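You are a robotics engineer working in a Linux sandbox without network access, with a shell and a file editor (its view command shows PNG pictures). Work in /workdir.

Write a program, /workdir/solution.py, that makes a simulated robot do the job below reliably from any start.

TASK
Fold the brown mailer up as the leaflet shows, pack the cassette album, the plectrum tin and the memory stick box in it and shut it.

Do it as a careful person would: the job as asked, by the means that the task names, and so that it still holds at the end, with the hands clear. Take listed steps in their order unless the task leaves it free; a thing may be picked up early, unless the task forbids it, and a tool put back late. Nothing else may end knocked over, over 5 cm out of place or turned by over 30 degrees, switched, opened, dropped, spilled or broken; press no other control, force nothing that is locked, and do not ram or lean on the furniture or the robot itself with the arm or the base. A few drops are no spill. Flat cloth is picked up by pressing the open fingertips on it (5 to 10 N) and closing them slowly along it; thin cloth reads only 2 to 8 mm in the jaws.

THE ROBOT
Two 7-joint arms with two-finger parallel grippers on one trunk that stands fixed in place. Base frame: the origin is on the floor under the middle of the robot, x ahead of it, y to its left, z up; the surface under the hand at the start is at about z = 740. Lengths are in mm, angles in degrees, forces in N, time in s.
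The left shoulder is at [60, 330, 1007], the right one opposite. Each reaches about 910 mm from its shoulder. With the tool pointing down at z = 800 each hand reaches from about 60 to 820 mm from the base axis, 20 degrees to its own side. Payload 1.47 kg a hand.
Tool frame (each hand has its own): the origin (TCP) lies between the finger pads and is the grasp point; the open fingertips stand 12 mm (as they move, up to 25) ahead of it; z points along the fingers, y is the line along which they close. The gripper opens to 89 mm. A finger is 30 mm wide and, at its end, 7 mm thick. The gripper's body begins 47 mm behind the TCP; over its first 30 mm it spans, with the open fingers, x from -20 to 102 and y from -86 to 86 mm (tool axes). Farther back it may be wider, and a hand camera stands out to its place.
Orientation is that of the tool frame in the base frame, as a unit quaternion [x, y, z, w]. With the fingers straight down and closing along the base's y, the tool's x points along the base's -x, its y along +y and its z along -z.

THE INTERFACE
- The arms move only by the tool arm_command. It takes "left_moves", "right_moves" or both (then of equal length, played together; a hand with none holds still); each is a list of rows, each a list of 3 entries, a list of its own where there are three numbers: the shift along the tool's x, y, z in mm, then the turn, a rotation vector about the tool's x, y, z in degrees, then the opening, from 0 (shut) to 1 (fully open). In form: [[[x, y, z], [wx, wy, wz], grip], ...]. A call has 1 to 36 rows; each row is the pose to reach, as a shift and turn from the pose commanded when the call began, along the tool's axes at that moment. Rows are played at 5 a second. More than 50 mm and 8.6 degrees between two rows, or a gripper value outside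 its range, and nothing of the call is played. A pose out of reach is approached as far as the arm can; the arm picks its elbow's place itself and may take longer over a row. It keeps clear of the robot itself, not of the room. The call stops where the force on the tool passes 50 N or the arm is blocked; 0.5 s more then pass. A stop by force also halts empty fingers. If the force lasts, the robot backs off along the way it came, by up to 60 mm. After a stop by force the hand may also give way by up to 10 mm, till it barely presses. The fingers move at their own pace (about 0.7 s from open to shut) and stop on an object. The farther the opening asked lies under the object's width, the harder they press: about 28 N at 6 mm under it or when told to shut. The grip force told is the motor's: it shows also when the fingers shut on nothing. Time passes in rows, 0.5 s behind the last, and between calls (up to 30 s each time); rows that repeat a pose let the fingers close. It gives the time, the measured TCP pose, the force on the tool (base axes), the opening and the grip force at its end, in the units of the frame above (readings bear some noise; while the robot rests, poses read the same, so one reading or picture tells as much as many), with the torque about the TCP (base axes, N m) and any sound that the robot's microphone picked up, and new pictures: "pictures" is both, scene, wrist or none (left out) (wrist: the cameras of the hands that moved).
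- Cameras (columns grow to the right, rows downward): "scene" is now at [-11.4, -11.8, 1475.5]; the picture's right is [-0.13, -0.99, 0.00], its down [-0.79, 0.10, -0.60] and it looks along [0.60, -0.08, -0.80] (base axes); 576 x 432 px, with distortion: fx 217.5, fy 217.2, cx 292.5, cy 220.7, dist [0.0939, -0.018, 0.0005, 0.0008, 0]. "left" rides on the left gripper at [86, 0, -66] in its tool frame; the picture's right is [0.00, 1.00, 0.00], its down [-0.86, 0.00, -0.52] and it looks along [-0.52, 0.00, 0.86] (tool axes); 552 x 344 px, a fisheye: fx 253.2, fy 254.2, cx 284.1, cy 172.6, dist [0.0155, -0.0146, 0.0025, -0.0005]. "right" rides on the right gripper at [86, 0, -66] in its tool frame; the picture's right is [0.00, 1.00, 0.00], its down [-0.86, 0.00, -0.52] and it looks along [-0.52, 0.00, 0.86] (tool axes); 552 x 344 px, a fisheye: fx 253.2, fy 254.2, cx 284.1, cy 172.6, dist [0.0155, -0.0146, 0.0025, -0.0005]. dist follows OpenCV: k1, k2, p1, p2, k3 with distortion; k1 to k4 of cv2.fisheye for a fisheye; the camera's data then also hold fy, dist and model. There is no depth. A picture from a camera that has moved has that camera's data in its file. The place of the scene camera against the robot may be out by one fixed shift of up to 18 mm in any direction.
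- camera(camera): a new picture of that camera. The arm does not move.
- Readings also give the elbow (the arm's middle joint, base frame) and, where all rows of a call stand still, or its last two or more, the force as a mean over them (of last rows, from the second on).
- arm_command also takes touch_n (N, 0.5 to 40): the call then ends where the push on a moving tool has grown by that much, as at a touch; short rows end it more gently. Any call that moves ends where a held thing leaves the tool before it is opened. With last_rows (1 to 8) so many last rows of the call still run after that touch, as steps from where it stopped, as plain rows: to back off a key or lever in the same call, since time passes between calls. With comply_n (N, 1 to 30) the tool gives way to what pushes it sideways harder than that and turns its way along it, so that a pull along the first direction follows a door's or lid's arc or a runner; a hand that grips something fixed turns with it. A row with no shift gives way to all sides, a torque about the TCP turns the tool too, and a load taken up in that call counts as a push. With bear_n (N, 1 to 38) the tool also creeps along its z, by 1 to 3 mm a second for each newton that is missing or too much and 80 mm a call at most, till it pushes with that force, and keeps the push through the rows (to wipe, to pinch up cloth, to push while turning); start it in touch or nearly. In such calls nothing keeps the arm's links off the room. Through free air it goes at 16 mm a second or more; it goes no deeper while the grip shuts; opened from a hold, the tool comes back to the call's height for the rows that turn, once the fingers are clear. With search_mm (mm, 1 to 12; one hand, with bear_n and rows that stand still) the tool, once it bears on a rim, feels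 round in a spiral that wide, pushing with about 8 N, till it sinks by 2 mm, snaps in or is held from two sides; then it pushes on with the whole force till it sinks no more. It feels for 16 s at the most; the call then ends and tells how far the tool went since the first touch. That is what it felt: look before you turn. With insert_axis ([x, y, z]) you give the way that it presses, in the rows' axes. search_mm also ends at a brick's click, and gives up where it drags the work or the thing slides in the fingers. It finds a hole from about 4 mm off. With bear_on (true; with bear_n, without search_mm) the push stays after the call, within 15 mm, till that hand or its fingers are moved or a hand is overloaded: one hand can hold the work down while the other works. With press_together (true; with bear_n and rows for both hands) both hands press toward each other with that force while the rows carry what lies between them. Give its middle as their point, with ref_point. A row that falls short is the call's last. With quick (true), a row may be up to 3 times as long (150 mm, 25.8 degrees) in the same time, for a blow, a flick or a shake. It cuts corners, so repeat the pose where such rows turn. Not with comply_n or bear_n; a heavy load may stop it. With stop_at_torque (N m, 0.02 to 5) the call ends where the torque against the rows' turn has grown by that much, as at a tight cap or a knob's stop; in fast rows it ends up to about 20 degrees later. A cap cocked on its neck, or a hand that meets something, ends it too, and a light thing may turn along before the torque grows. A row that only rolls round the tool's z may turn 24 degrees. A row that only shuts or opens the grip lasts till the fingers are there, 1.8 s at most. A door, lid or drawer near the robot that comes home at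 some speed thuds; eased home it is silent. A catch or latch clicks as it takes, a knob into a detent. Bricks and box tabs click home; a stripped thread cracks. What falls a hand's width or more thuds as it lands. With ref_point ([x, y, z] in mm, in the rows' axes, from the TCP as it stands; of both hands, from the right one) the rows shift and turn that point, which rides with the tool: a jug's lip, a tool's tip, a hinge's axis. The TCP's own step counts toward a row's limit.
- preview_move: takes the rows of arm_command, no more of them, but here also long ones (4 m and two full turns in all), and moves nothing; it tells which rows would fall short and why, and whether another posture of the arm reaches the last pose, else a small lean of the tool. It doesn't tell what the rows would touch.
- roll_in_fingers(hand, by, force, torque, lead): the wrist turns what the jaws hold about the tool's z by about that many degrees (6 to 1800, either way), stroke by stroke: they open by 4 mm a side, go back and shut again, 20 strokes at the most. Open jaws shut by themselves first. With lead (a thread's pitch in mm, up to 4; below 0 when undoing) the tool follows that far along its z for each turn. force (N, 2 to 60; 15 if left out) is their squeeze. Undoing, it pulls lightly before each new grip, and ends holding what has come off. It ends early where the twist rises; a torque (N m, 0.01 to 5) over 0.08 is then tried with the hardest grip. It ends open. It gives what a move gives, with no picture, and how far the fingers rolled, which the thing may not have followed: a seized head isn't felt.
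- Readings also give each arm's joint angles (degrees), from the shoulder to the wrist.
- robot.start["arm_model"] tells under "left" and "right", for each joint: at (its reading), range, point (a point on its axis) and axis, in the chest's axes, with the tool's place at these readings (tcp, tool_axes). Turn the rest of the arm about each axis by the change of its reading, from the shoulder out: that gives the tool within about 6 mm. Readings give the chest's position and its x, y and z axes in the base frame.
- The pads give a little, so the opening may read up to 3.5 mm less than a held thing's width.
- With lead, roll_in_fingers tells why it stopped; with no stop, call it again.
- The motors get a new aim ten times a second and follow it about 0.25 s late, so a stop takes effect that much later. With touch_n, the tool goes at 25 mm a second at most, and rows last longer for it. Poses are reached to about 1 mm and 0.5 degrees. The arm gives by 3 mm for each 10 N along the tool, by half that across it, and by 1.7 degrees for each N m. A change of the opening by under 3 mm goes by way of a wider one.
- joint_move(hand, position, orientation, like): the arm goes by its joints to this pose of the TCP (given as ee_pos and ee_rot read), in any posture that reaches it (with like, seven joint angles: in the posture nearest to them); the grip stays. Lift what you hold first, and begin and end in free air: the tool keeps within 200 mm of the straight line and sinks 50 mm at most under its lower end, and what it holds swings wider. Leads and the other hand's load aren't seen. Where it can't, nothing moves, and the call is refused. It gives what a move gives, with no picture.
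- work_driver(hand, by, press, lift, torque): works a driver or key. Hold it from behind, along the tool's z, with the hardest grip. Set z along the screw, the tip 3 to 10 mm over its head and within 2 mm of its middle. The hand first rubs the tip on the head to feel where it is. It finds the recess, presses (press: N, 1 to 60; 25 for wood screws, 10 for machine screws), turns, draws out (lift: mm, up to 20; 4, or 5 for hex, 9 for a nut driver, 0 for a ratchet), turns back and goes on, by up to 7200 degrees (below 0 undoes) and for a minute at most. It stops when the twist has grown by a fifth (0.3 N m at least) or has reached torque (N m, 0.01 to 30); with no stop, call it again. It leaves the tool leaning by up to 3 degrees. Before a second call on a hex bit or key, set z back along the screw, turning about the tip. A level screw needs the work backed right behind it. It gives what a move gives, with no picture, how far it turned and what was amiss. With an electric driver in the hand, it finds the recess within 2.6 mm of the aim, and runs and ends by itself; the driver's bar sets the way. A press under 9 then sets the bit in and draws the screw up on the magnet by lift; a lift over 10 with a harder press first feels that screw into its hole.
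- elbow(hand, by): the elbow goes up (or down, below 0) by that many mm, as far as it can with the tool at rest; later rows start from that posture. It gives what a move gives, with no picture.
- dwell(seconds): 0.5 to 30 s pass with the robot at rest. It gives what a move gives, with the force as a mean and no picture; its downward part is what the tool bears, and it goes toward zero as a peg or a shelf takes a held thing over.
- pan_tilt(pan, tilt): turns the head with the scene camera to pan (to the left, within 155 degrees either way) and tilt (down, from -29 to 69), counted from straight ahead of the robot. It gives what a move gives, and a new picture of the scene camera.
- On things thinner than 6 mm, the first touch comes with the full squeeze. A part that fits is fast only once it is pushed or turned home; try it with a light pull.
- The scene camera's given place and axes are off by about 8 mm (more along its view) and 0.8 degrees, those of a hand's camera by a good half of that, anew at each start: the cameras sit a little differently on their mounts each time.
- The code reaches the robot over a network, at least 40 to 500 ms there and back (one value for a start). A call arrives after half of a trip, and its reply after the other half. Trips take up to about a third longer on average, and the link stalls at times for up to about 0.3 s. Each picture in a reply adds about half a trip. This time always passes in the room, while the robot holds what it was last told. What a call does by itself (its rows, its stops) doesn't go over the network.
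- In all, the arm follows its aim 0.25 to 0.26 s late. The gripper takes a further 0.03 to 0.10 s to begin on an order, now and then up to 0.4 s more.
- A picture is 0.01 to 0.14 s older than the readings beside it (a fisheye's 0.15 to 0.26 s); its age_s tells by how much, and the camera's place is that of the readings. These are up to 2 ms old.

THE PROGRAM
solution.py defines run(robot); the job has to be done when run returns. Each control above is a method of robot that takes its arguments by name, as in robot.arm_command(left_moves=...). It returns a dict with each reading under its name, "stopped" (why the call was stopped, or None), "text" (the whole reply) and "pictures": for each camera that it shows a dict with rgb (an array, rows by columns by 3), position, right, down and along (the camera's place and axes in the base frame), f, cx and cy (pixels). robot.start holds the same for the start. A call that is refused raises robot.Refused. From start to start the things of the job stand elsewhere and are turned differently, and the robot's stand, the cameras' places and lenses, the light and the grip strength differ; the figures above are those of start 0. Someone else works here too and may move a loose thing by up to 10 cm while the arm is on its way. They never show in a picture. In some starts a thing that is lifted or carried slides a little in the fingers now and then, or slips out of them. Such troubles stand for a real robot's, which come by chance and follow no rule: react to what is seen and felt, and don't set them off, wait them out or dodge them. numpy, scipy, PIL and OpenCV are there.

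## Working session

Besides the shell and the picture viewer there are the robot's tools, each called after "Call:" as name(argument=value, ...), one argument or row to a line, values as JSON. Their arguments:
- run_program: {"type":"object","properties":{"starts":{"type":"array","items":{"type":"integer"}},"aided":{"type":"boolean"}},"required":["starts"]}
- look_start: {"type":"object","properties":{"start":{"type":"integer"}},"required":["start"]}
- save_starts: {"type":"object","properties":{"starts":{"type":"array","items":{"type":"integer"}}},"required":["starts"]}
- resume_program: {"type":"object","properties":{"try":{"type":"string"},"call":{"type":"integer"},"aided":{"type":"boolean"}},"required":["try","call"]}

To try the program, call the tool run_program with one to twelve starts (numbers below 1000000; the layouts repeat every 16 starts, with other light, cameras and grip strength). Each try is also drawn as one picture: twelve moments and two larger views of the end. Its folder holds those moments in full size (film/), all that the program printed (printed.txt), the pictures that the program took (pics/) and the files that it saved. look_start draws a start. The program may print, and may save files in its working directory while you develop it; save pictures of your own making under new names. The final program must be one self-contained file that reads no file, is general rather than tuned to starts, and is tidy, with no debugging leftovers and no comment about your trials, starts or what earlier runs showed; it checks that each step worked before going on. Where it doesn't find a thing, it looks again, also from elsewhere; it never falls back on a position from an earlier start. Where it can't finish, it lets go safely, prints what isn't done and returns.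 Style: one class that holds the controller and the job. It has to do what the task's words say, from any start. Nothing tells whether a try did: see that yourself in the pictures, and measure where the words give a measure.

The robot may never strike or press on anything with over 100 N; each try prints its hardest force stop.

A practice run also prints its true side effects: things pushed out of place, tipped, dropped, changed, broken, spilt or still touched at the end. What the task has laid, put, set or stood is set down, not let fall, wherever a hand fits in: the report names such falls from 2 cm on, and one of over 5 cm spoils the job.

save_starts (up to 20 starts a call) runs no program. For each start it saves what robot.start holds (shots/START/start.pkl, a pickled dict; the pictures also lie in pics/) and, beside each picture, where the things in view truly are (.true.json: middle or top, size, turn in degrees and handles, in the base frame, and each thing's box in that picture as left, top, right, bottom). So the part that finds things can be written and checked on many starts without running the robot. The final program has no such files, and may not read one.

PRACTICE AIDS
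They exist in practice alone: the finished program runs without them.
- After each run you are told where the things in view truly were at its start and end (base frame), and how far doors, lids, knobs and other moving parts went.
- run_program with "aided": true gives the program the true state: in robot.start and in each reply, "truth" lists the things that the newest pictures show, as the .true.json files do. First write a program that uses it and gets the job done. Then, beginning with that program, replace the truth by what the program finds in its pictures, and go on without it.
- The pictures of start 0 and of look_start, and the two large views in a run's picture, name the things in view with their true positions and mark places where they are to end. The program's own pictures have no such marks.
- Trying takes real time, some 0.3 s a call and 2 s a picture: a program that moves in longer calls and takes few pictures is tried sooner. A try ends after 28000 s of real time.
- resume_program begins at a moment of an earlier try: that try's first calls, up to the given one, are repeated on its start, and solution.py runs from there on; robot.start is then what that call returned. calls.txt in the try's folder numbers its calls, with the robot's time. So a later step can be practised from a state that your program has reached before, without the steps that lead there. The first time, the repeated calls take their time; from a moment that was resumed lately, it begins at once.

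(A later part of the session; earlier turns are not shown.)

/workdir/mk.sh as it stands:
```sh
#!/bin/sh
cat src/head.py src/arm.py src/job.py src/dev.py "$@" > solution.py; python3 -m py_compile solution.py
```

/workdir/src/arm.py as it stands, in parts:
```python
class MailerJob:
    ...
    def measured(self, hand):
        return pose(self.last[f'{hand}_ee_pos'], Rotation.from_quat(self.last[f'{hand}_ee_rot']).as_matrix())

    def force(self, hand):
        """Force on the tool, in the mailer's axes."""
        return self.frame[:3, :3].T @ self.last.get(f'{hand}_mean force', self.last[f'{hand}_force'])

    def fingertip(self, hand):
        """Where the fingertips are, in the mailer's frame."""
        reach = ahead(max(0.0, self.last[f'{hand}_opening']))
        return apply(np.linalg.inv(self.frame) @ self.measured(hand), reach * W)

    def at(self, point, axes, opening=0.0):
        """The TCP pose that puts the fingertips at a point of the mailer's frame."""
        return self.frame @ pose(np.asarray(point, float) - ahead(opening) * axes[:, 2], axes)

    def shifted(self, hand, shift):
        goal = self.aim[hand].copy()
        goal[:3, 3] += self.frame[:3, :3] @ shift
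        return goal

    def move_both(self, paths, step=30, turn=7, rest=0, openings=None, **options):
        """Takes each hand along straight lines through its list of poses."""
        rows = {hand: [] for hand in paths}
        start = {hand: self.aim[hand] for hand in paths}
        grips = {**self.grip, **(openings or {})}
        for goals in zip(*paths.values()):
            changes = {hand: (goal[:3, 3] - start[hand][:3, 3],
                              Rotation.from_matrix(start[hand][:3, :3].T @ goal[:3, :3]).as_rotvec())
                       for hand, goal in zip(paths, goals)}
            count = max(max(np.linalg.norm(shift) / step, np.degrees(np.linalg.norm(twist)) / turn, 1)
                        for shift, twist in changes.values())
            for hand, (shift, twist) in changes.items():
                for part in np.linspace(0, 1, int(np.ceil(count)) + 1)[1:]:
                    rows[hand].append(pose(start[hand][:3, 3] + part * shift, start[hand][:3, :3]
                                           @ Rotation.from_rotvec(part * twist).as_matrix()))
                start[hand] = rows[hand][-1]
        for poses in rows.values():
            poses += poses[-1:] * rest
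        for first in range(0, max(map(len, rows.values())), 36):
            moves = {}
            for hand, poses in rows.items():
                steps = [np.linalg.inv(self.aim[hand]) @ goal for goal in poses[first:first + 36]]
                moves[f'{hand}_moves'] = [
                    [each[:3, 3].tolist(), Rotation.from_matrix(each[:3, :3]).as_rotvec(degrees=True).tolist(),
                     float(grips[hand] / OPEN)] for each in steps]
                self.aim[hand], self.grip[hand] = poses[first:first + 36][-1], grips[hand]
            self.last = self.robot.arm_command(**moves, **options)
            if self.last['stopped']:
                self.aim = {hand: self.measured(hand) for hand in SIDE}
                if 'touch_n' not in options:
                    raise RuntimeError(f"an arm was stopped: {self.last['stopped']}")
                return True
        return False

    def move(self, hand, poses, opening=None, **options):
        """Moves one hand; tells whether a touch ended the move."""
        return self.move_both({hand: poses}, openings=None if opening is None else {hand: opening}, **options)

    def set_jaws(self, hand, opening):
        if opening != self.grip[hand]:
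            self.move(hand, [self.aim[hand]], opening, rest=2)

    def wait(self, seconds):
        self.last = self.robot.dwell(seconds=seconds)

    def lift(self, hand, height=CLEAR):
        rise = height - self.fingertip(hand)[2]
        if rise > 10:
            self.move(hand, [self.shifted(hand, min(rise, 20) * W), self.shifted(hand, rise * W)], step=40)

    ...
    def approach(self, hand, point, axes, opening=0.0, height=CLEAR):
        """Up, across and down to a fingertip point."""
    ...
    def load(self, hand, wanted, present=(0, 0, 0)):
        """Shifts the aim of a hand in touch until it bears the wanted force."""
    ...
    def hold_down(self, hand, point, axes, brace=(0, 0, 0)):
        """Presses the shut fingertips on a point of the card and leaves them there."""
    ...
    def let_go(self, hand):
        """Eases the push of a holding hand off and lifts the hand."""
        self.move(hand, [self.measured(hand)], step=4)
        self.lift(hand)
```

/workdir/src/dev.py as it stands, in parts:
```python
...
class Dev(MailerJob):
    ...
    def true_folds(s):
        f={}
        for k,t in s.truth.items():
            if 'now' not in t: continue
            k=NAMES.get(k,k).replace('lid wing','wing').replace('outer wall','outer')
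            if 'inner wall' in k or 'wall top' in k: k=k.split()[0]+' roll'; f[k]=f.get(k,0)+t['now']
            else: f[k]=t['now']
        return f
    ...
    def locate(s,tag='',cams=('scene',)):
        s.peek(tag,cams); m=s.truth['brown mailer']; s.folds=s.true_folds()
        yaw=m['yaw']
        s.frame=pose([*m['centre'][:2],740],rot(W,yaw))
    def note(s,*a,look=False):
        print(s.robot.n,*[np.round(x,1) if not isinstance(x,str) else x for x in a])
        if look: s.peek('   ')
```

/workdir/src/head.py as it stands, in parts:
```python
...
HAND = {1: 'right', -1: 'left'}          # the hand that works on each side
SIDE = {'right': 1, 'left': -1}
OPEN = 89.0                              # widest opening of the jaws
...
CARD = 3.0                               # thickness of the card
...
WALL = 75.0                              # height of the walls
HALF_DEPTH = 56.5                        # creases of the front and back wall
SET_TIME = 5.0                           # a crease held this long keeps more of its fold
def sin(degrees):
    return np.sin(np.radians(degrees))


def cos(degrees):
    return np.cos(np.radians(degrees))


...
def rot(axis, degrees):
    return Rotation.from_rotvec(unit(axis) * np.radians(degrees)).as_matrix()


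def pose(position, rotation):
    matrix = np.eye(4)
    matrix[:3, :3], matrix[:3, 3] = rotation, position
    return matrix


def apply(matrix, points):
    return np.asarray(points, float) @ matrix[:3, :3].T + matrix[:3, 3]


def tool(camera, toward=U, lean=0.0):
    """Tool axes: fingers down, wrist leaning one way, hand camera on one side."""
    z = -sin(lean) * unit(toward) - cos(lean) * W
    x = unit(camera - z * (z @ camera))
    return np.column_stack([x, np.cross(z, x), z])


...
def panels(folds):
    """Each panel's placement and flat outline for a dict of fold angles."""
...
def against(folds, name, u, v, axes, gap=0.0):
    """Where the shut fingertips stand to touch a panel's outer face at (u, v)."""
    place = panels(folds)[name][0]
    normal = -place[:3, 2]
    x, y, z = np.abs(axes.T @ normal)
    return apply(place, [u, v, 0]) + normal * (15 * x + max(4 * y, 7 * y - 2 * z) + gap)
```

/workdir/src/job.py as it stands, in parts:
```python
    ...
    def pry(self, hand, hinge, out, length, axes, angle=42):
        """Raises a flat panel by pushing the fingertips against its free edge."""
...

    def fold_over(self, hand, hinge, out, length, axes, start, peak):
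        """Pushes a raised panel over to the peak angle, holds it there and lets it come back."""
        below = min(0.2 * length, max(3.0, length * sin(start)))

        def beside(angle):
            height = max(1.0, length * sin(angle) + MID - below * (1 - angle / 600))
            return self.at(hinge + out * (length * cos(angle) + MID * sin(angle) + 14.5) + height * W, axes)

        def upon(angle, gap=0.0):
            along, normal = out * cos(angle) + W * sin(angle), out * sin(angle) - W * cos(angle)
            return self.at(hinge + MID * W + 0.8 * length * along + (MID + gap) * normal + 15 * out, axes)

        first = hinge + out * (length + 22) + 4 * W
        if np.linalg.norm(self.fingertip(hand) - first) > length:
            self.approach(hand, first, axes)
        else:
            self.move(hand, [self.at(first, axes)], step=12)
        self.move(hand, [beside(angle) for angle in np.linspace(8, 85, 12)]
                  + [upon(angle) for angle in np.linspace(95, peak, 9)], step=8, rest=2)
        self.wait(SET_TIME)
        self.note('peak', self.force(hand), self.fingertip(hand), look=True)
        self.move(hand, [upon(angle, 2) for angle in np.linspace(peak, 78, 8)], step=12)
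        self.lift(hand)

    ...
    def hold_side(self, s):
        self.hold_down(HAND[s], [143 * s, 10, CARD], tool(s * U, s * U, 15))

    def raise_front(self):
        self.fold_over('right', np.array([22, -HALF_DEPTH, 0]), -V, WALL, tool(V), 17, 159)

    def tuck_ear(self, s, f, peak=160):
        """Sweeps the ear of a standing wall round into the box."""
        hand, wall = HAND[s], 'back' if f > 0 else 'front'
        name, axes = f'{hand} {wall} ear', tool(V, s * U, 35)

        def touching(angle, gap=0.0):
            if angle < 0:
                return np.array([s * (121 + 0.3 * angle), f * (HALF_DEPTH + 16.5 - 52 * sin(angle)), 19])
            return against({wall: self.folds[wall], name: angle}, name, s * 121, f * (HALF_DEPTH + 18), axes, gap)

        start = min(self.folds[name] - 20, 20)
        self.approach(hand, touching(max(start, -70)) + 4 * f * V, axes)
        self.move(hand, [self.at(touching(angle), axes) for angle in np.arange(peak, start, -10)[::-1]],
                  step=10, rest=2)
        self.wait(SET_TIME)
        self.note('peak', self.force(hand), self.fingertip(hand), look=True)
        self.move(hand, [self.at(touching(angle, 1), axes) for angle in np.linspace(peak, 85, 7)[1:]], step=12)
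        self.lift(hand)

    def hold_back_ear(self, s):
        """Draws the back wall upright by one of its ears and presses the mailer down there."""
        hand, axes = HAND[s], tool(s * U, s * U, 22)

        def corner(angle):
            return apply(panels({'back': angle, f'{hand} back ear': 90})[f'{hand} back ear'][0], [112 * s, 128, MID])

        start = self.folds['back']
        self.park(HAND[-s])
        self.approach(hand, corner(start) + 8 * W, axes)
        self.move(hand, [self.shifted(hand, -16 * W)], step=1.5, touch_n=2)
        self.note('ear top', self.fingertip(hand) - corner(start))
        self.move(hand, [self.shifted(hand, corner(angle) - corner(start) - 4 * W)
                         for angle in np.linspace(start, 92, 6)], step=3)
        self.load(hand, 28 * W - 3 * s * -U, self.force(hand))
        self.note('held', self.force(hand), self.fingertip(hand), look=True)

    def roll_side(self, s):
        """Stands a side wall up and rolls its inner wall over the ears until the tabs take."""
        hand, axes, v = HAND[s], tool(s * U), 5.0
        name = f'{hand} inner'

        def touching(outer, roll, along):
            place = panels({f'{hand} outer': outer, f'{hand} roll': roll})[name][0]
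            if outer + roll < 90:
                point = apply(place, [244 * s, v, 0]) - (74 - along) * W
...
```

View /workdir/v/a.png

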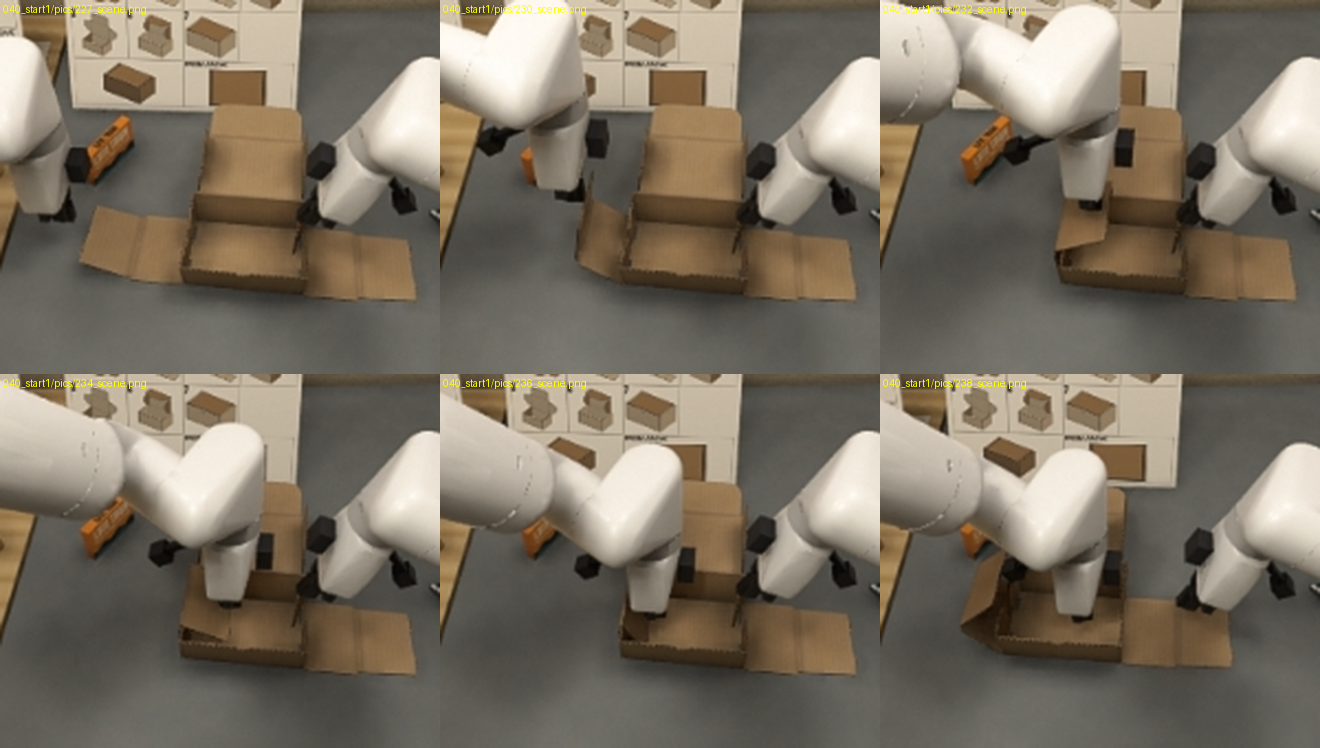

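```bash
cd /workdir; cat > x2.py <<'E'
def run(robot):
    j=Dev(robot); j.locate(); print(j.folds)
    s,f=1,-1; hand='right'; wall='front'; name='right front ear'; axes=tool(V,U,35)
    j.folds.setdefault('front',86.6); j.folds.setdefault(name,-11)
    def touching(angle, gap=0.0):
        if angle < 0:
            return np.array([s * (121 + 0.3 * angle), f * (HALF_DEPTH + 16.5 - 52 * sin(angle)), 19])
        return against({wall: j.folds[wall], name: angle}, name, s * 121, f * (HALF_DEPTH + 18), axes, gap)
    j.approach(hand, touching(-31) + 4 * f * V, axes); j.note('start',look=True)
    for a in range(-20,161,20):
        j.move(hand,[j.at(touching(a-10),axes),j.at(touching(a),axes)],step=10,rest=5); j.note(a,j.force(hand),look=True)
E
./mk.sh x2.py
```

```text
(no output)
```

Call:
resume_program(
  try="038_start1",
  call=113,
  aided=true,
)

```text
start 1: the program ran to its end; ended at 305 s after 25 calls; force stops 0; side effects: order box right front ear is still touched; order box left side is still touched; picture: runs/041_start1/film.png
truly, at the start (base frame, mm): brown mailer middle [440.0, -29.0, 741.0], turned -99.0 degrees; cassette album middle [639.0, 195.0, 774.0], turned -32.0 degrees; brown mailer inside top [444.0, -30.0, 743.0], turned -99.0 degrees; plectrum tin middle [521.0, -358.0, 748.0], turned 122.0 degrees; memory stick box middle [392.0, -361.0, 748.0], turned 141.0 degrees; brown mailer right inner wall middle [408.0, -234.0, 741.0], turned to 0.0 degrees (shut 90.0, open 0.0); brown mailer right wall top middle [414.0, -194.0, 741.0], turned to 0.0 degrees (shut 90.0, open 0.0); brown mailer right outer wall middle [421.0, -154.0, 741.0], turned to -0.0 degrees (shut 90.0, open 0.0); brown mailer right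 back ear middle [515.0, -153.0, 741.0], turned to 0.0 degrees (shut 90.0, open 0.0); brown mailer left front ear middle [365.0, 94.0, 741.0], turned to -0.0 degrees (shut 90.0, open 0.0); brown mailer right front ear middle [332.0, -124.0, 741.0], turned to -0.0 degrees (shut 90.0, open 0.0); brown mailer left outer wall middle [459.0, 95.0, 741.0], turned to -0.0 degrees (shut 90.0, open 0.0); brown mailer front wall middle [347.0, -15.0, 741.0], turned to -0.0 degrees (shut 90.0, open 0.0); brown mailer left wall top middle [466.0, 135.0, 741.0], turned to 0.0 degrees (shut 90.0, open 0.0); green-dot piano key middle [370.0, -441.0, 748.0], turned -88.0 degrees; brown mailer right lid wing middle [608.0, -162.0, 741.0], turned to 0.0 degrees (shut 90.0, open 0.0)
truly, at the end (base frame, mm): brown mailer middle [450.0, -31.0, 742.0], turned -96.0 degrees; cassette album middle [639.0, 195.0, 774.0], turned -32.0 degrees; brown mailer inside top [454.0, -31.0, 743.0], turned -96.0 degrees; plectrum tin middle [521.0, -358.0, 748.0], turned 122.0 degrees; memory stick box middle [392.0, -361.0, 748.0], turned 141.0 degrees; brown mailer right front ear middle [392.0, -87.0, 779.0], turned to 153.6 degrees (shut 90.0, open 0.0); brown mailer left wall top middle [468.0, 135.0, 741.0], turned to 1.3 degrees (shut 90.0, open 0.0); brown mailer left outer wall middle [464.0, 94.0, 741.0], turned to -0.1 degrees (shut 90.0, open 0.0); brown mailer left inner wall middle [473.0, 175.0, 742.0], turned to -0.0 degrees (shut 90.0, open 0.0); brown mailer right outer wall middle [437.0, -156.0, 742.0], turned to -0.0 degrees (shut 90.0, open 0.0); brown mailer left back ear middle [537.0, 67.0, 775.0], turned to -29.3 degrees (shut 90.0, open 0.0); brown mailer front wall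 middle [388.0, -24.0, 778.0], turned to 80.3 degrees (shut 90.0, open 0.0); brown mailer left front ear middle [395.0, 86.0, 776.0], turned to -12.1 degrees (shut 90.0, open 0.0); brown mailer right wall top middle [432.0, -197.0, 742.0], turned to 0.2 degrees (shut 90.0, open 0.0); brown mailer right back ear middle [514.0, -145.0, 775.0], turned to -28.8 degrees (shut 90.0, open 0.0); brown mailer back wall middle [514.0, -38.0, 778.0], turned to 78.9 degrees (shut 90.0, open 0.0)
truly, parts that move: brown mailer right inner wall turns from 90 (shut) to 0 (open) degrees: 0 at the start, 0 to 0.2 on the way, 0.2 at the end; brown mailer right wall top turns from 90 (shut) to 0 (open) degrees: 0 at the start, 0 to 0.2 on the way, 0.2 at the end; brown mailer right outer wall turns from 90 (shut) to 0 (open) degrees: -0 at the start, -0.8 to -0 on the way, -0 at the end; brown mailer right back ear turns from 90 (shut) to 0 (open) degrees: 0 at the start, -57 to 0.2 on the way, -28.8 at the end; brown mailer left front ear turns from 90 (shut) to 0 (open) degrees: -0 at the start, -27.8 to -0 on the way, -12.1 at the end; brown mailer right front ear turns from 90 (shut) to 0 (open) degrees: -0 at the start, -27.8 to 153.6 on the way, 153.6 at the end; brown mailer left outer wall turns from 90 (shut) to 0 (open) degrees: -0 at the start, -0.1 to 1.7 on the way, -0.1 at the end; brown mailer front wall turns from 90 (shut) to 0 (open) degrees: -0 at the start, -0 to 148.6 on the way, 80.3 at the end
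1  t=275 [450.0, -31.0, 742.0] -96.0 0 {}
{'left roll': 1.3, 'left outer': -0.1, 'left back ear': -29.3, 'left front ear': -12.1, 'left wing': 96.5, 'back': 78.9, 'front': 87.0, 'lid': -87.9, 'right front ear': -12.1, 'right wing': 90.1}
4 start
5     t=281 [450.0, -31.0, 742.0] -96.0 0 {}
6 -20 [0.1 0.4 0.1]
7     t=283 [450.0, -31.0, 742.0] -96.0 0 {}
8 0 [ 0.3 -0.4  0. ]
9     t=286 [450.0, -31.0, 742.0] -96.0 0 {'f': 88.8, 'rbe': -28.8, 'rfe': 0.8}
10 20 [ 0.2 -1.1 -0.2]
11     t=288 [450.0, -31.0, 742.0] -96.0 0 {'f': 90.5, 'rfe': 16.2}
12 40 [ 0.6 -1.2 -0.3]
13     t=290 [450.0, -31.0, 742.0] -96.0 0 {'f': 93.4, 'rfe': 33.7}
14 60 [ 0.9 -1.1 -0.2]
15     t=293 [450.0, -31.0, 742.0] -96.0 0 {'rfe': 56.4, 'ro': -0.8}
16 80 [ 0.7 -0.6 -0.3]
17     t=295 [450.0, -31.0, 742.0] -96.0 0 {'f': 92.3, 'rfe': 78.7}
18 100 [ 1.2 -0.2 -0.1]
19     t=298 [450.0, -31.0, 742.0] -96.0 0 {'rfe': 96.5, 'ro': -0.0}
20 120 [2.  0.1 0.2]
21     t=300 [450.0, -31.0, 742.0] -96.0 0 {'f': 91.2, 'rfe': 118.9}
22 140 [0.8 0.7 0.6]
23     t=302 [450.0, -31.0, 742.0] -96.0 0 {'f': 84.1, 'rfe': 136.2}
24 160 [0.5 0.5 0.6]
25     t=305 [450.0, -31.0, 742.0] -96.0 0 {'f': 80.3, 'rfe': 153.6}
```

```bash
cd /workdir; python3 - <<'E'
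s=open('src/arm.py').read()
old=s[s.index("    def move_both("):s.index("    def set_jaws(")]
new='''    def move_both(self, paths, step=30, turn=7, rest=0, openings=None, **options):
        """Takes each hand along straight lines through its list of poses.

        An opening is one value for a hand's whole path or one for each pose.
        """
        rows = {hand: [] for hand in paths}
        start = {hand: self.aim[hand] for hand in paths}
        grips = {hand: np.broadcast_to((openings or {}).get(hand, self.grip[hand]), len(paths[hand]))
                 for hand in paths}
        for index, goals in enumerate(zip(*paths.values())):
            changes = {hand: (goal[:3, 3] - start[hand][:3, 3],
                              Rotation.from_matrix(start[hand][:3, :3].T @ goal[:3, :3]).as_rotvec())
                       for hand, goal in zip(paths, goals)}
            count = max(max(np.linalg.norm(shift) / step, np.degrees(np.linalg.norm(twist)) / turn, 1)
                        for shift, twist in changes.values())
            for hand, (shift, twist) in changes.items():
                for part in np.linspace(0, 1, int(np.ceil(count)) + 1)[1:]:
                    turned = start[hand][:3, :3] @ Rotation.from_rotvec(part * twist).as_matrix()
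                    rows[hand].append((pose(start[hand][:3, 3] + part * shift, turned), grips[hand][index]))
                start[hand] = rows[hand][-1][0]
        for listed in rows.values():
            listed += listed[-1:] * rest
        for first in range(0, max(map(len, rows.values())), 36):
            moves = {}
            for hand, listed in rows.items():
                steps = [(np.linalg.inv(self.aim[hand]) @ goal, grip) for goal, grip in listed[first:first + 36]]
                moves[f'{hand}_moves'] = [
                    [each[:3, 3].tolist(), Rotation.from_matrix(each[:3, :3]).as_rotvec(degrees=True).tolist(),
                     float(grip / OPEN)] for each, grip in steps]
                self.aim[hand], self.grip[hand] = listed[first:first + 36][-1]
            self.last = self.robot.arm_command(**moves, **options)
            if self.last['stopped']:
                self.aim = {hand: self.measured(hand) for hand in SIDE}
                if 'touch_n' not in options:
                    raise RuntimeError(f"an arm was stopped: {self.last['stopped']}")
                return True
        return False

    def move(self, hand, poses, opening=None, **options):
        """Moves one hand; tells whether a touch ended the move."""
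        return self.move_both({hand: poses}, openings=None if opening is None else {hand: opening}, **options)

'''
s=s.replace(old,new)
open('src/arm.py','w').write(s)

s=open('src/job.py').read()
s=s.replace("def fold_over(self, hand, hinge, out, length, axes, start, peak):","def fold_over(self, hand, hinge, out, length, axes, start, peak, press=0):")
s=s.replace("""9)], step=8, rest=2)
        self.wait(SET_TIME)""","""9)], step=8, rest=4)
        if press:
            self.note('before', self.force(hand), self.fingertip(hand), look=True)
            self.load(hand, press * W, self.force(hand))
        self.wait(SET_TIME)""")
s=s.replace("tool(s * U, s * U, 15))","tool(s * U, s * U, 25))")
s=s.replace("np.array([22, -HALF_DEPTH, 0]), -V, WALL, tool(V), 17, 159)","np.array([-22, -HALF_DEPTH, 0]), -V, WALL, tool(V), 17, 152, 14)")
s=s.replace("def tuck_ear(self, s, f, peak=160)","def tuck_ear(self, s, f, peak=145)")
s=s.replace("self.load(hand, 28 * W - 3 * s * -U, self.force(hand))","self.load(hand, 12 * W, self.force(hand))")
s=s.replace("for angle in np.linspace(start, 92, 6)], step=3)","for angle in np.linspace(start, 91, 6)], step=3, rest=4)")
s=s[:s.index("    def roll_side(")]
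s+='''    def pry_side(self, s):
        self.hold_down(HAND[-s], [-25 * s, 0, CARD], tool(V, -s * U, 12), -4 * s * U)
        self.pry(HAND[s], np.array([166.7 * s, 0, 0]), s * U, 77.3, tool(s * U), 55)
        self.lift(HAND[s])
        self.let_go(HAND[-s])

    def roll_side(self, s):
        """Stands a side wall up, rolls its inner wall over the ears and pinches it home."""
        hand = HAND[s]

        def touching(outer, roll, along, opening, lean):
            place = panels({f'{hand} outer': outer, f'{hand} roll': roll})[f'{hand} inner'][0]
            axes, slope = tool(V, s * U, lean), outer + roll
            if slope < 90:
                point = apply(place, [244 * s, 0, 0]) - (74 - along) * W
                point[2] = max(point[2], 3)
            else:
                point = apply(place, [(170 + along) * s, 0, 0])
            back = np.interp(slope, [90, 130, 180, 200], [8, 6, 3, 0])
            outward = axes[:, 1] * np.sign(s * axes[0, 1])
            return self.at(point + (back + opening / 2) * outward, axes, opening)

        def play(keys, count, **options):
            keys = np.array(keys, float)
            rows = np.column_stack([np.interp(np.linspace(0, len(keys) - 1, count), range(len(keys)), column)
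                                    for column in keys.T])
            rows[:, 3] = 4 * np.round(rows[:, 3] / 4)
            self.move(hand, [touching(*row) for row in rows], rows[:, 3], step=12, **options)

        self.approach(hand, np.array([260 * s, 0, 4]), tool(V, s * U, 20))
        play([(0, 10, 58, 0, 20), (0, 21, 58, 0, 20), (12, 39, 58, 0, 20), (30, 46, 58, 0, 20), (45, 48, 56, 0, 20)], 16)
        self.note('a', self.force(hand), look=True)
        play([(45, 48, 56, 0, 20), (70, 52, 54, 16, 12), (91, 58, 52, 36, 5), (91, 74, 51, 52, 0), (91, 89, 50, 64, 0)], 24)
        self.note('b', self.force(hand), look=True)
        play([(90, 90 + down, 50, 12 + 50 * cos(down), 0) for down in range(0, 61, 15)], 12, rest=3)
        self.note('c', self.force(hand), self.force(HAND[-s]), look=True)
        play([(90, 90 + down, 50, 9 + 50 * cos(down), 0) for down in range(60, 91, 15)], 8, rest=3)
        self.note('d', self.force(hand), self.force(HAND[-s]), self.last[f'{hand}_opening'], self.last[f'{hand}_grasp_force'], look=True)
        self.set_jaws(hand, 0)
        self.note('e', self.force(hand), self.force(HAND[-s]), self.last[f'{hand}_opening'], self.last[f'{hand}_grasp_force'], look=True)
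        self.set_jaws(hand, 30)
        self.note('open', look=True)
        self.lift(hand)
'''
open('src/job.py','w').write(s)
E
cat > x1.py <<'E'
def run(robot):
    j=Dev(robot); j.locate(); j.folds.setdefault('back',78)
    j.hold_side(-1); j.raise_front(); j.locate('front')
    j.tuck_ear(1,-1); j.locate('ear'); j.tuck_ear(1,1); j.locate('ear'); j.let_go('left')
    j.hold_side(1)
    j.tuck_ear(-1,-1); j.locate('ear'); j.tuck_ear(-1,1); j.locate('ear'); j.let_go('right'); j.locate('ears done')
    j.pry_side(-1); j.locate('pried')
    j.hold_back_ear(1); j.locate(); j.roll_side(-1); j.let_go('right'); j.locate('rolled'); print(j.folds)
E
./mk.sh x1.py
```

```text
(no output)
```

Call:
resume_program(
  try="038_start1",
  call=96,
  aided=true,
)

```text
start 1: the program ran to its end; ended at 489 s after 118 calls; force stops 0; side effects: none; picture: runs/042_start1/film.png
truly, at the start (base frame, mm): brown mailer middle [440.0, -29.0, 741.0], turned -99.0 degrees; cassette album middle [639.0, 195.0, 774.0], turned -32.0 degrees; brown mailer inside top [444.0, -30.0, 743.0], turned -99.0 degrees; plectrum tin middle [521.0, -358.0, 748.0], turned 122.0 degrees; memory stick box middle [392.0, -361.0, 748.0], turned 141.0 degrees; brown mailer right inner wall middle [408.0, -234.0, 741.0], turned to 0.0 degrees (shut 90.0, open 0.0); brown mailer right wall top middle [414.0, -194.0, 741.0], turned to 0.0 degrees (shut 90.0, open 0.0); brown mailer right outer wall middle [421.0, -154.0, 741.0], turned to -0.0 degrees (shut 90.0, open 0.0); brown mailer right back ear middle [515.0, -153.0, 741.0], turned to 0.0 degrees (shut 90.0, open 0.0); brown mailer left front ear middle [365.0, 94.0, 741.0], turned to -0.0 degrees (shut 90.0,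 open 0.0); brown mailer right front ear middle [332.0, -124.0, 741.0], turned to -0.0 degrees (shut 90.0, open 0.0); brown mailer left outer wall middle [459.0, 95.0, 741.0], turned to -0.0 degrees (shut 90.0, open 0.0); brown mailer front wall middle [347.0, -15.0, 741.0], turned to -0.0 degrees (shut 90.0, open 0.0); brown mailer left wall top middle [466.0, 135.0, 741.0], turned to 0.0 degrees (shut 90.0, open 0.0); green-dot piano key middle [370.0, -441.0, 748.0], turned -88.0 degrees; brown mailer right lid wing middle [608.0, -162.0, 741.0], turned to 0.0 degrees (shut 90.0, open 0.0)
truly, at the end (base frame, mm): brown mailer middle [441.0, -31.0, 741.0], turned -95.0 degrees; cassette album middle [639.0, 195.0, 774.0], turned -32.0 degrees; brown mailer inside top [445.0, -31.0, 743.0], turned -95.0 degrees; plectrum tin middle [521.0, -358.0, 748.0], turned 122.0 degrees; memory stick box middle [392.0, -361.0, 748.0], turned 141.0 degrees; brown mailer right lid wing middle [561.0, -119.0, 835.0], turned to 90.1 degrees (shut 90.0, open 0.0); brown mailer left lid wing middle [575.0, 39.0, 835.0], turned to 82.2 degrees (shut 90.0, open 0.0); brown mailer right back ear middle [471.0, -121.0, 781.0], turned to 84.9 degrees (shut 90.0, open 0.0); brown mailer left back ear middle [487.0, 54.0, 781.0], turned to 82.1 degrees (shut 90.0, open 0.0); brown mailer right front ear middle [399.0, -114.0, 780.0], turned to 85.1 degrees (shut 90.0, open 0.0); brown mailer left front ear middle [414.0, 60.0, 780.0], turned to 83.7 degrees (shut 90.0, open 0.0); brown mailer lid middle [565.0, -42.0, 808.0], turned to -88.2 degrees (shut 90.0, open 0.0); brown mailer back wall middle [504.0, -36.0, 779.0], turned to 80.1 degrees (shut 90.0, open 0.0); brown mailer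 front wall middle [382.0, -25.0, 779.0], turned to 84.6 degrees (shut 90.0, open 0.0); brown mailer right outer wall middle [430.0, -156.0, 742.0], turned to 0.1 degrees (shut 90.0, open 0.0); brown mailer left outer wall middle [452.0, 95.0, 741.0], turned to -0.0 degrees (shut 90.0, open 0.0)
truly, parts that move: brown mailer right inner wall turns from 90 (shut) to 0 (open) degrees: 0 at the start, 0 to 0.1 on the way, 0.1 at the end; brown mailer right wall top turns from 90 (shut) to 0 (open) degrees: 0 at the start, 0 to 1.5 on the way, 1.1 at the end; brown mailer right outer wall turns from 90 (shut) to 0 (open) degrees: -0 at the start, -0.1 to 0.1 on the way, 0.1 at the end; brown mailer right back ear turns from 90 (shut) to 0 (open) degrees: 0 at the start, -57 to 144.6 on the way, 84.9 at the end; brown mailer left front ear turns from 90 (shut) to 0 (open) degrees: -0 at the start, -25.7 to 143.3 on the way, 83.7 at the end; brown mailer right front ear turns from 90 (shut) to 0 (open) degrees: -0 at the start, -25.7 to 146 on the way, 85.1 at the end; brown mailer left outer wall turns from 90 (shut) to 0 (open) degrees: -0 at the start, -0.1 to 1.7 on the way, -0 at the end; brown mailer front wall turns from 90 (shut) to 0 (open) degrees: -0 at the start, -0 to 147.4 on the way, 84.6 at the end
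 before [ 2.8 -5.  11.8] [-22.6 -19.2  36.7]
14     t=264 [445.0, -30.0, 741.0] -98.0 0 {'f': 144.9, 'lfe': -17.4, 'lr': 1.3, 'rfe': -17.4}
18 peak [-0.4 -0.8 11. ] [-22.5 -21.4  32.1]
19     t=276 [445.0, -30.0, 741.0] -98.0 0 {'f': 147.4, 'lfe': -25.7, 'rfe': -25.7}
22 front t=280 [445.0, -30.0, 742.0] -98.0 0 {'f': 87.7, 'lfe': -11.4, 'rfe': -11.4}
27 peak [0.5 0.7 0.7] [ 63.5 -24.2  21.1]
28     t=297 [446.0, -30.0, 742.0] -98.0 0 {'f': 82.8, 'rbe': -29.2, 'rfe': 145.7}
31 ear t=301 [446.0, -30.0, 742.0] -98.0 0 {'f': 79.4, 'rfe': 85.3}
36 peak [ 0.3 -1.2 -0.1] [63.9 27.6 26.6]
37     t=317 [446.0, -30.0, 742.0] -98.0 0 {'rbe': 144.6}
40 ear t=322 [446.0, -30.0, 742.0] -98.0 0 {'l': -87.4, 'rbe': 84.9}
54 peak [-0.3  0.8  0.6] [-65.5 -27.3  26.3]
55     t=359 [446.0, -30.0, 742.0] -98.0 0 {'f': 78.3, 'lfe': 143.1, 'rr': 1.6}
58 ear t=364 [446.0, -30.0, 742.0] -98.0 0 {'f': 76.1, 'lfe': 83.7}
63 peak [-0.4 -0.7  0.7] [-64.1  26.2  26.5]
64     t=381 [446.0, -30.0, 742.0] -98.0 0 {'b': 73.8, 'lbe': 140.4}
67 ear t=386 [446.0, -30.0, 742.0] -98.0 0 {'b': 71.3, 'lbe': 82.1, 'l': -86.7}
70 ears done t=390 [446.0, -30.0, 742.0] -98.0 0 {}
83 pry -7.9 [-10.8  -1.3   0. ] [-258.5   -0.2    0.8]
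84 top [-3.  -0.8  2.9] [-220.6    0.8   57.9]
89 pried t=434 [446.0, -30.0, 741.0] -98.0 0 {'lr': 24.3}
94 ear top [0.1 0.2 0.9]
97 held [ 0.6 -0.6 11.6] [84.9 26.7 72.2]
98     t=453 [446.0, -30.0, 741.0] -98.0 0 {'b': 92.4, 'rbe': 86.2}
99  t=453 [446.0, -30.0, 741.0] -98.0 0 {}
103 a [-0.2 -0.2  0.5]
104     t=465 [446.0, -30.0, 741.0] -98.0 0 {}
105 b [0.4 0.7 0.4]
106     t=472 [446.0, -30.0, 741.0] -98.0 0 {}
107 c [-0.1  1.1  1.8] [ 1.  -0.9 11.5]
108     t=476 [444.0, -30.0, 741.0] -97.0 0 {'f': 79.2, 'lbe': 85.6, 'lfe': 80.9, 'lw': 90.9}
109 d [-0.5  2.3  2.6] [ 2.2 -1.1 12.1] 7.7 0.3
110     t=479 [442.0, -31.0, 741.0] -95.0 0 {'f': 84.8, 'lbe': 88.3, 'lfe': 85.1, 'lw': 84.2, 'rbe': 87.3}
111 e [-2.7  1.3  3. ] [ 1.4 -0.9 11.6] 3.1 25.3
112     t=481 [442.0, -31.0, 741.0] -95.0 0 {'lfe': 86.0, 'lw': 82.2, 'rbe': 88.0}
113 open
114     t=483 [441.0, -31.0, 741.0] -95.0 0 {'lfe': 83.7}
118 rolled t=488 [441.0, -31.0, 741.0] -95.0 0 {'b': 80.1, 'lbe': 82.1, 'l': -88.2, 'rbe': 84.9}
{'right wing': 90.1, 'lid': -88.2, 'right back ear': 84.9, 'left wing': 82.2, 'back': 80.1, 'front': 84.6, 'left front ear': 83.7, 'flap': 0.1, 'left back ear': 82.1, 'left outer': -0.0, 'right outer': 0.1, 'left roll': 24.1, 'right front ear': 85.1, 'right roll': 1.2000000000000002}
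```

```bash
cd /workdir; python3 - <<'E'
s=open('src/job.py').read()
old=s[s.index("        def touching(outer, roll, along, opening, lean):"):s.index("        def play(")]
new='''        def touching(outer, roll, along, opening, lean):
            place = panels({f'{hand} outer': outer, f'{hand} roll': roll})[f'{hand} inner'][0]
            slope = outer + roll
            axes = rot(U, np.interp(slope, [90, 170], [0, 20])) @ tool(V, s * U, lean)
            if slope < 90:
                point = apply(place, [244 * s, -10, 0]) - (74 - along) * W
                point[2] = max(point[2], 4)
            else:
                point = apply(place, [(170 + along) * s, -10, 0])
            point[2] += 15 * axes[2, 0] * np.interp(slope, [180, 250], [1, 0])
            back = np.interp(slope, [130, 180, 200], [5, 3, 0])
            outward = axes[:, 1] * np.sign(s * axes[0, 1])
            return self.at(point + (back + opening / 2) * outward, axes, opening)

'''
s=s.replace(old,new)
s=s.replace("np.array([260 * s, 0, 4])","np.array([260 * s, -10, 5])")
s=s.replace("[(0, 10, 58, 0, 20), (0, 21, 58, 0, 20), (12, 39, 58, 0, 20), (30, 46, 58, 0, 20), (45, 48, 56, 0, 20)]","[(0, 10, 44, 0, 20), (0, 26, 44, 0, 20), (12, 39, 44, 0, 20), (30, 46, 46, 0, 20), (45, 48, 50, 0, 20)]")
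s=s.replace("[(45, 48, 56, 0, 20), (70, 52, 54,","[(45, 48, 50, 0, 20), (70, 52, 52,")
s=s.replace("peak=145","peak=150")
s=s.replace("    def hold_back_ear(","""    def straighten_front(self):
        \"\"\"Nudges the front wall upright again; its crease then keeps it there.\"\"\"
        axes = tool(V)
        self.approach('left', np.array([-25, -HALF_DEPTH - 48, 50]), axes)
        self.move('left', [self.at([-25, -HALF_DEPTH - 12, 50], axes)], step=6, rest=3)
        self.note('nudge', self.force('left'), look=True)
        self.move('left', [self.shifted('left', -15 * V)], step=6)
        self.lift('left')

    def hold_back_ear(""")
open('src/job.py','w').write(s)
E
cat > x1.py <<'E'
def run(robot):
    j=Dev(robot); j.locate(); j.folds.setdefault('back',72)
    j.grip={'left':0.0,'right':0.0}
    j.aim['right'][2,3]-=14
    j.straighten_front(); j.locate('nudged'); j.let_go('right')
    j.pry_side(-1); j.locate('pried'); j.folds.setdefault('back',72)
    j.hold_back_ear(1); j.locate(); j.roll_side(-1); j.let_go('right'); j.locate('rolled'); print(j.folds)
E
./mk.sh x1.py; sed -n 160,166p runs/042_start1/calls.txt
```

```text
160 381.3 s camera
161 383.4 s arm_command
162 386.1 s arm_command
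163 386.3 s camera
164 387.9 s arm_command
165 389.8 s arm_command
166 390.1 s camera
```

Call:
resume_program(
  try="042_start1",
  call=163,
  aided=true,
)

```text
start 1: the program ran to its end; ended at 499 s after 60 calls; force stops 0; side effects: none; picture: runs/043_start1/film.png
truly, at the start (base frame, mm): brown mailer middle [440.0, -29.0, 741.0], turned -99.0 degrees; cassette album middle [639.0, 195.0, 774.0], turned -32.0 degrees; brown mailer inside top [444.0, -30.0, 743.0], turned -99.0 degrees; plectrum tin middle [521.0, -358.0, 748.0], turned 122.0 degrees; memory stick box middle [392.0, -361.0, 748.0], turned 141.0 degrees; brown mailer right inner wall middle [408.0, -234.0, 741.0], turned to 0.0 degrees (shut 90.0, open 0.0); brown mailer right wall top middle [414.0, -194.0, 741.0], turned to 0.0 degrees (shut 90.0, open 0.0); brown mailer right outer wall middle [421.0, -154.0, 741.0], turned to -0.0 degrees (shut 90.0, open 0.0); brown mailer right back ear middle [515.0, -153.0, 741.0], turned to 0.0 degrees (shut 90.0, open 0.0); brown mailer left front ear middle [365.0, 94.0, 741.0], turned to -0.0 degrees (shut 90.0, open 0.0); brown mailer right front ear middle [332.0, -124.0, 741.0], turned to -0.0 degrees (shut 90.0, open 0.0); brown mailer left outer wall middle [459.0, 95.0, 741.0], turned to -0.0 degrees (shut 90.0, open 0.0); brown mailer front wall middle [347.0, -15.0, 741.0], turned to -0.0 degrees (shut 90.0, open 0.0); brown mailer left wall top middle [466.0, 135.0, 741.0], turned to 0.0 degrees (shut 90.0, open 0.0); green-dot piano key middle [370.0, -441.0, 748.0], turned -88.0 degrees; brown mailer right lid wing middle [608.0, -162.0, 741.0], turned to 0.0 degrees (shut 90.0, open 0.0)
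truly, at the end (base frame, mm): brown mailer middle [445.0, -29.0, 741.0], turned -99.0 degrees; cassette album middle [639.0, 195.0, 774.0], turned -32.0 degrees; brown mailer inside top [449.0, -30.0, 743.0], turned -99.0 degrees; plectrum tin middle [521.0, -358.0, 748.0], turned 122.0 degrees; memory stick box middle [392.0, -361.0, 748.0], turned 141.0 degrees; brown mailer left inner wall middle [462.0, 72.0, 821.0], turned to 77.3 degrees (shut 90.0, open 0.0); brown mailer right lid wing middle [557.0, -125.0, 838.0], turned to 90.1 degrees (shut 90.0, open 0.0); brown mailer left wall top middle [467.0, 105.0, 803.0], turned to 28.9 degrees (shut 90.0, open 0.0); brown mailer right back ear middle [468.0, -121.0, 781.0], turned to 84.5 degrees (shut 90.0, open 0.0); brown mailer left front ear middle [426.0, 63.0, 779.0], turned to 83.1 degrees (shut 90.0, open 0.0); brown mailer left lid wing middle [582.0, 23.0, 838.0], turned to 96.4 degrees (shut 90.0, open 0.0); brown mailer left back ear middle [497.0, 52.0, 781.0], turned to 82.2 degrees (shut 90.0, open 0.0); brown mailer right front ear middle [397.0, -109.0, 779.0], turned to 85.1 degrees (shut 90.0, open 0.0); brown mailer left outer wall middle [463.0, 82.0, 771.0], turned to 50.9 degrees (shut 90.0, open 0.0); brown mailer lid middle [568.0, -49.0, 810.0], turned to -85.7 degrees (shut 90.0, open 0.0); brown mailer front wall middle [387.0, -19.0, 779.0], turned to 85.6 degrees (shut 90.0, open 0.0)
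truly, parts that move: brown mailer right inner wall turns from 90 (shut) to 0 (open) degrees: 0 at the start, 0 to 0.2 on the way, 0.1 at the end; brown mailer right wall top turns from 90 (shut) to 0 (open) degrees: 0 at the start, 0 to 1.6 on the way, 1 at the end; brown mailer right outer wall turns from 90 (shut) to 0 (open) degrees: -0 at the start, -0.1 to 2.2 on the way, 0.4 at the end; brown mailer right back ear turns from 90 (shut) to 0 (open) degrees: 0 at the start, -29.8 to 144 on the way, 84.5 at the end; brown mailer left front ear turns from 90 (shut) to 0 (open) degrees: -0 at the start, -25.5 to 141.5 on the way, 83.1 at the end; brown mailer right front ear turns from 90 (shut) to 0 (open) degrees: -0 at the start, -25.5 to 146.2 on the way, 85.1 at the end; brown mailer left outer wall turns from 90 (shut) to 0 (open) degrees: -0 at the start, -0.1 to 90.4 on the way, 50.9 at the end; brown mailer front wall turns from 90 (shut) to 0 (open) degrees: -0 at the start, -0 to 147.3 on the way, 85.6 at the end
1  t=385 [446.0, -30.0, 742.0] -97.0 0 {'lfe': 82.7}
5 nudge [-1.6 -4.5  1.6]
6     t=393 [447.0, -30.0, 742.0] -98.0 0 {'f': 92.4}
9 nudged t=397 [447.0, -30.0, 742.0] -98.0 0 {'f': 88.3}
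24 pry -9.3 [-9.6 -1.2  2.7] [-257.4    0.1    0.1]
25 top [-8.7 -4.8 10.6] [-225.1    0.7   59.9]
30 pried t=444 [444.0, -31.0, 741.0] -98.0 0 {'lr': 23.4}
35 ear top [-0.2  0.9  1.1]
39 held [-0.4  1.3 10.6] [84.7 28.  72.5]
40     t=464 [444.0, -31.0, 742.0] -98.0 0 {'b': 92.4, 'rbe': 86.2}
41  t=464 [444.0, -31.0, 742.0] -98.0 0 {}
45 a [-1.6  0.1  0. ]
46     t=476 [443.0, -31.0, 744.0] -98.0 2 {'lbe': 87.8, 'lo': 36.2, 'lr': 66.7, 'rbe': 93.3, 'ro': 2.2}
47 b [0.  0.6 1.1]
48     t=482 [442.0, -31.0, 741.0] -97.0 0 {'f': 85.4, 'lbe': 89.7, 'lfe': 89.3, 'lo': 88.5, 'lr': 94.4, 'ro': 0.5}
49 c [0.9 0.  1. ] [0.3 1.3 9.7]
50     t=486 [442.0, -31.0, 741.0] -97.0 0 {'b': 91.3, 'lfe': 89.9, 'lo': 90.3, 'lr': 149.4}
51 d [ 0.4 -1.7  5.1] [0.3 1.3 9.4] 11.3 9.1
52     t=490 [443.0, -31.0, 741.0] -98.0 0 {'lr': 177.4}
53 e [-0.2  0.7  3.3] [0.3 1.1 9.5] 9.5 23.3
54     t=491 [443.0, -31.0, 741.0] -98.0 0 {'lr': 179.6}
55 open
56     t=493 [443.0, -31.0, 741.0] -98.0 0 {'lr': 168.1}
60 rolled t=498 [445.0, -29.0, 741.0] -99.0 0 {'lbe': 82.2, 'lfe': 83.1, 'lo': 50.9, 'lr': 106.2, 'l': -85.7, 'rbe': 84.5}
{'right roll': 1.1, 'right outer': 0.5, 'right back ear': 84.5, 'right front ear': 85.1, 'right wing': 90.1, 'back': 91.2, 'front': 85.6, 'left back ear': 82.2, 'left wing': 96.4, 'lid': -85.7, 'left front ear': 83.1, 'left outer': 50.9, 'left roll': 106.19999999999999}
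```

```bash
cd /workdir; python3 - <<'E'
s=open('src/dev.py').read()
s=s.replace("k=k.split()[0]+' roll'; f[k]","f[k+' x']=t['now']; k=k.split()[0]+' roll'; f[k]")
open('src/dev.py','w').write(s)
E
cat > x2.py <<'E'
def run(robot):
    j=Dev(robot); j.locate(); print(j.folds); j.grip['left']=8
    for k in range(6):
        j.move('left',[j.shifted('left',-3*W)],rest=4); j.note(k,j.force('left'),j.fingertip('left'),j.last['left_opening'],j.last['left_grasp_force'],look=True)
    j.move('left',[j.measured('left')]); j.set_jaws('left',30); j.note('open',look=True); j.lift('left'); j.note('up',look=True)
E
./mk.sh x2.py
```

```text
(no output)
```

Call:
resume_program(
  try="043_start1",
  call=215,
  aided=true,
)

```text
start 1: the program ran to its end; ended at 509 s after 18 calls; force stops 0; side effects: order box right back ear is still touched; picture: runs/044_start1/film.png
truly, at the start (base frame, mm): brown mailer middle [440.0, -29.0, 741.0], turned -99.0 degrees; cassette album middle [639.0, 195.0, 774.0], turned -32.0 degrees; brown mailer inside top [444.0, -30.0, 743.0], turned -99.0 degrees; plectrum tin middle [521.0, -358.0, 748.0], turned 122.0 degrees; memory stick box middle [392.0, -361.0, 748.0], turned 141.0 degrees; brown mailer right inner wall middle [408.0, -234.0, 741.0], turned to 0.0 degrees (shut 90.0, open 0.0); brown mailer right wall top middle [414.0, -194.0, 741.0], turned to 0.0 degrees (shut 90.0, open 0.0); brown mailer right outer wall middle [421.0, -154.0, 741.0], turned to -0.0 degrees (shut 90.0, open 0.0); brown mailer right back ear middle [515.0, -153.0, 741.0], turned to 0.0 degrees (shut 90.0, open 0.0); brown mailer left front ear middle [365.0, 94.0, 741.0], turned to -0.0 degrees (shut 90.0, open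 0.0); brown mailer right front ear middle [332.0, -124.0, 741.0], turned to -0.0 degrees (shut 90.0, open 0.0); brown mailer left outer wall middle [459.0, 95.0, 741.0], turned to -0.0 degrees (shut 90.0, open 0.0); brown mailer front wall middle [347.0, -15.0, 741.0], turned to -0.0 degrees (shut 90.0, open 0.0); brown mailer left wall top middle [466.0, 135.0, 741.0], turned to 0.0 degrees (shut 90.0, open 0.0); green-dot piano key middle [370.0, -441.0, 748.0], turned -88.0 degrees; brown mailer right lid wing middle [608.0, -162.0, 741.0], turned to 0.0 degrees (shut 90.0, open 0.0)
truly, at the end (base frame, mm): brown mailer middle [443.0, -30.0, 741.0], turned -98.0 degrees; cassette album middle [639.0, 195.0, 774.0], turned -32.0 degrees; brown mailer inside top [447.0, -31.0, 743.0], turned -98.0 degrees; plectrum tin middle [521.0, -358.0, 748.0], turned 122.0 degrees; memory stick box middle [392.0, -361.0, 748.0], turned 141.0 degrees; brown mailer right back ear middle [461.0, -117.0, 777.0], turned to 92.6 degrees (shut 90.0, open 0.0); brown mailer right lid wing middle [537.0, -122.0, 849.0], turned to 90.1 degrees (shut 90.0, open 0.0); brown mailer right front ear middle [397.0, -111.0, 779.0], turned to 85.1 degrees (shut 90.0, open 0.0); brown mailer right outer wall middle [425.0, -155.0, 742.0], turned to 0.3 degrees (shut 90.0, open 0.0); brown mailer back wall middle [499.0, -38.0, 779.0], turned to 91.3 degrees (shut 90.0, open 0.0); brown mailer right wall top middle [419.0, -195.0, 742.0], turned to 1.0 degrees (shut 90.0, open 0.0); brown mailer lid middle [552.0, -46.0, 822.0], turned to -85.9 degrees (shut 90.0, open 0.0); brown mailer front wall middle [385.0, -21.0, 779.0], turned to 85.6 degrees (shut 90.0, open 0.0); brown mailer right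 inner wall middle [413.0, -235.0, 743.0], turned to 0.1 degrees (shut 90.0, open 0.0); brown mailer left wall top middle [457.0, 62.0, 819.0], turned to 41.8 degrees (shut 90.0, open 0.0); brown mailer left inner wall middle [452.0, 29.0, 802.0], turned to 86.2 degrees (shut 90.0, open 0.0)
truly, parts that move: brown mailer right inner wall turns from 90 (shut) to 0 (open) degrees: 0 at the start, 0 to 0.1 on the way, 0.1 at the end; brown mailer right wall top turns from 90 (shut) to 0 (open) degrees: 0 at the start, 0 to 1.5 on the way, 1 at the end; brown mailer right outer wall turns from 90 (shut) to 0 (open) degrees: -0 at the start, -0.1 to 2.1 on the way, 0.3 at the end; brown mailer right back ear turns from 90 (shut) to 0 (open) degrees: 0 at the start, 0 to 93.6 on the way, 92.6 at the end; brown mailer left front ear turns from 90 (shut) to 0 (open) degrees: -0 at the start, -0 to 90 on the way, 89.6 at the end; brown mailer right front ear turns from 90 (shut) to 0 (open) degrees: -0 at the start, -0 to 85.2 on the way, 85.1 at the end; brown mailer left outer wall turns from 90 (shut) to 0 (open) degrees: -0 at the start, -0 to 90.4 on the way, 90 at the end; brown mailer front wall turns from 90 (shut) to 0 (open) degrees: -0 at the start, -0 to 92.4 on the way, 85.6 at the end
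1  t=490 [442.0, -31.0, 741.0] -97.0 0 {'liwx': 122.7, 'lr': 177.9, 'lwtx': 55.2}
{'left inner wall x': 122.7, 'left roll': 177.9, 'left outer': 90.4, 'left front ear': 90.0, 'left wall top x': 55.2, 'left back ear': 90.0, 'right back ear': 92.7, 'right wing': 90.1, 'right front ear': 85.2, 'front': 85.6, 'right outer': 0.5, 'back': 91.2}
2 0 [1.4 0.5 5.5] [-85.1  -6.2  25.6] 9.7 4.0
3     t=492 [442.0, -31.0, 741.0] -97.0 0 {'liwx': 119.9, 'lr': 179.6, 'lwtx': 59.7}
4 1 [0.8 0.8 5.1] [-85.1  -6.5  22.8] 9.7 3.4
5     t=494 [442.0, -31.0, 741.0] -97.0 0 {'liwx': 119.3, 'lwtx': 60.4}
6 2 [ 0.2 -0.5  5.7] [-85.1  -6.3  20. ] 9.7 3.5
7     t=496 [442.0, -31.0, 741.0] -97.0 0 {}
8 3 [-1.4 -2.9 12. ] [-85.1  -6.2  19.5] 9.7 3.9
9     t=498 [442.0, -31.0, 741.0] -98.0 0 {}
10 4 [-2.9 -4.4 17.3] [-84.9  -6.   18.6] 9.7 4.2
11     t=500 [442.0, -31.0, 741.0] -98.0 0 {'liwx': 113.4, 'lwtx': 66.5}
12 5 [-5.5 -4.3 21.7] [-84.9  -6.   18.3] 9.7 3.7
13     t=502 [442.0, -31.0, 741.0] -98.0 0 {'liwx': 112.2, 'lwtx': 67.7}
15 open
16     t=506 [442.0, -31.0, 741.0] -98.0 0 {'liwx': 109.1, 'lr': 170.7, 'lwtx': 61.6}
17 up
18     t=509 [443.0, -30.0, 741.0] -98.0 0 {'liwx': 86.3, 'lr': 128.1, 'lwtx': 41.8, 'l': -85.9, 'rr': 1.1, 'rwtx': 1.0}
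```

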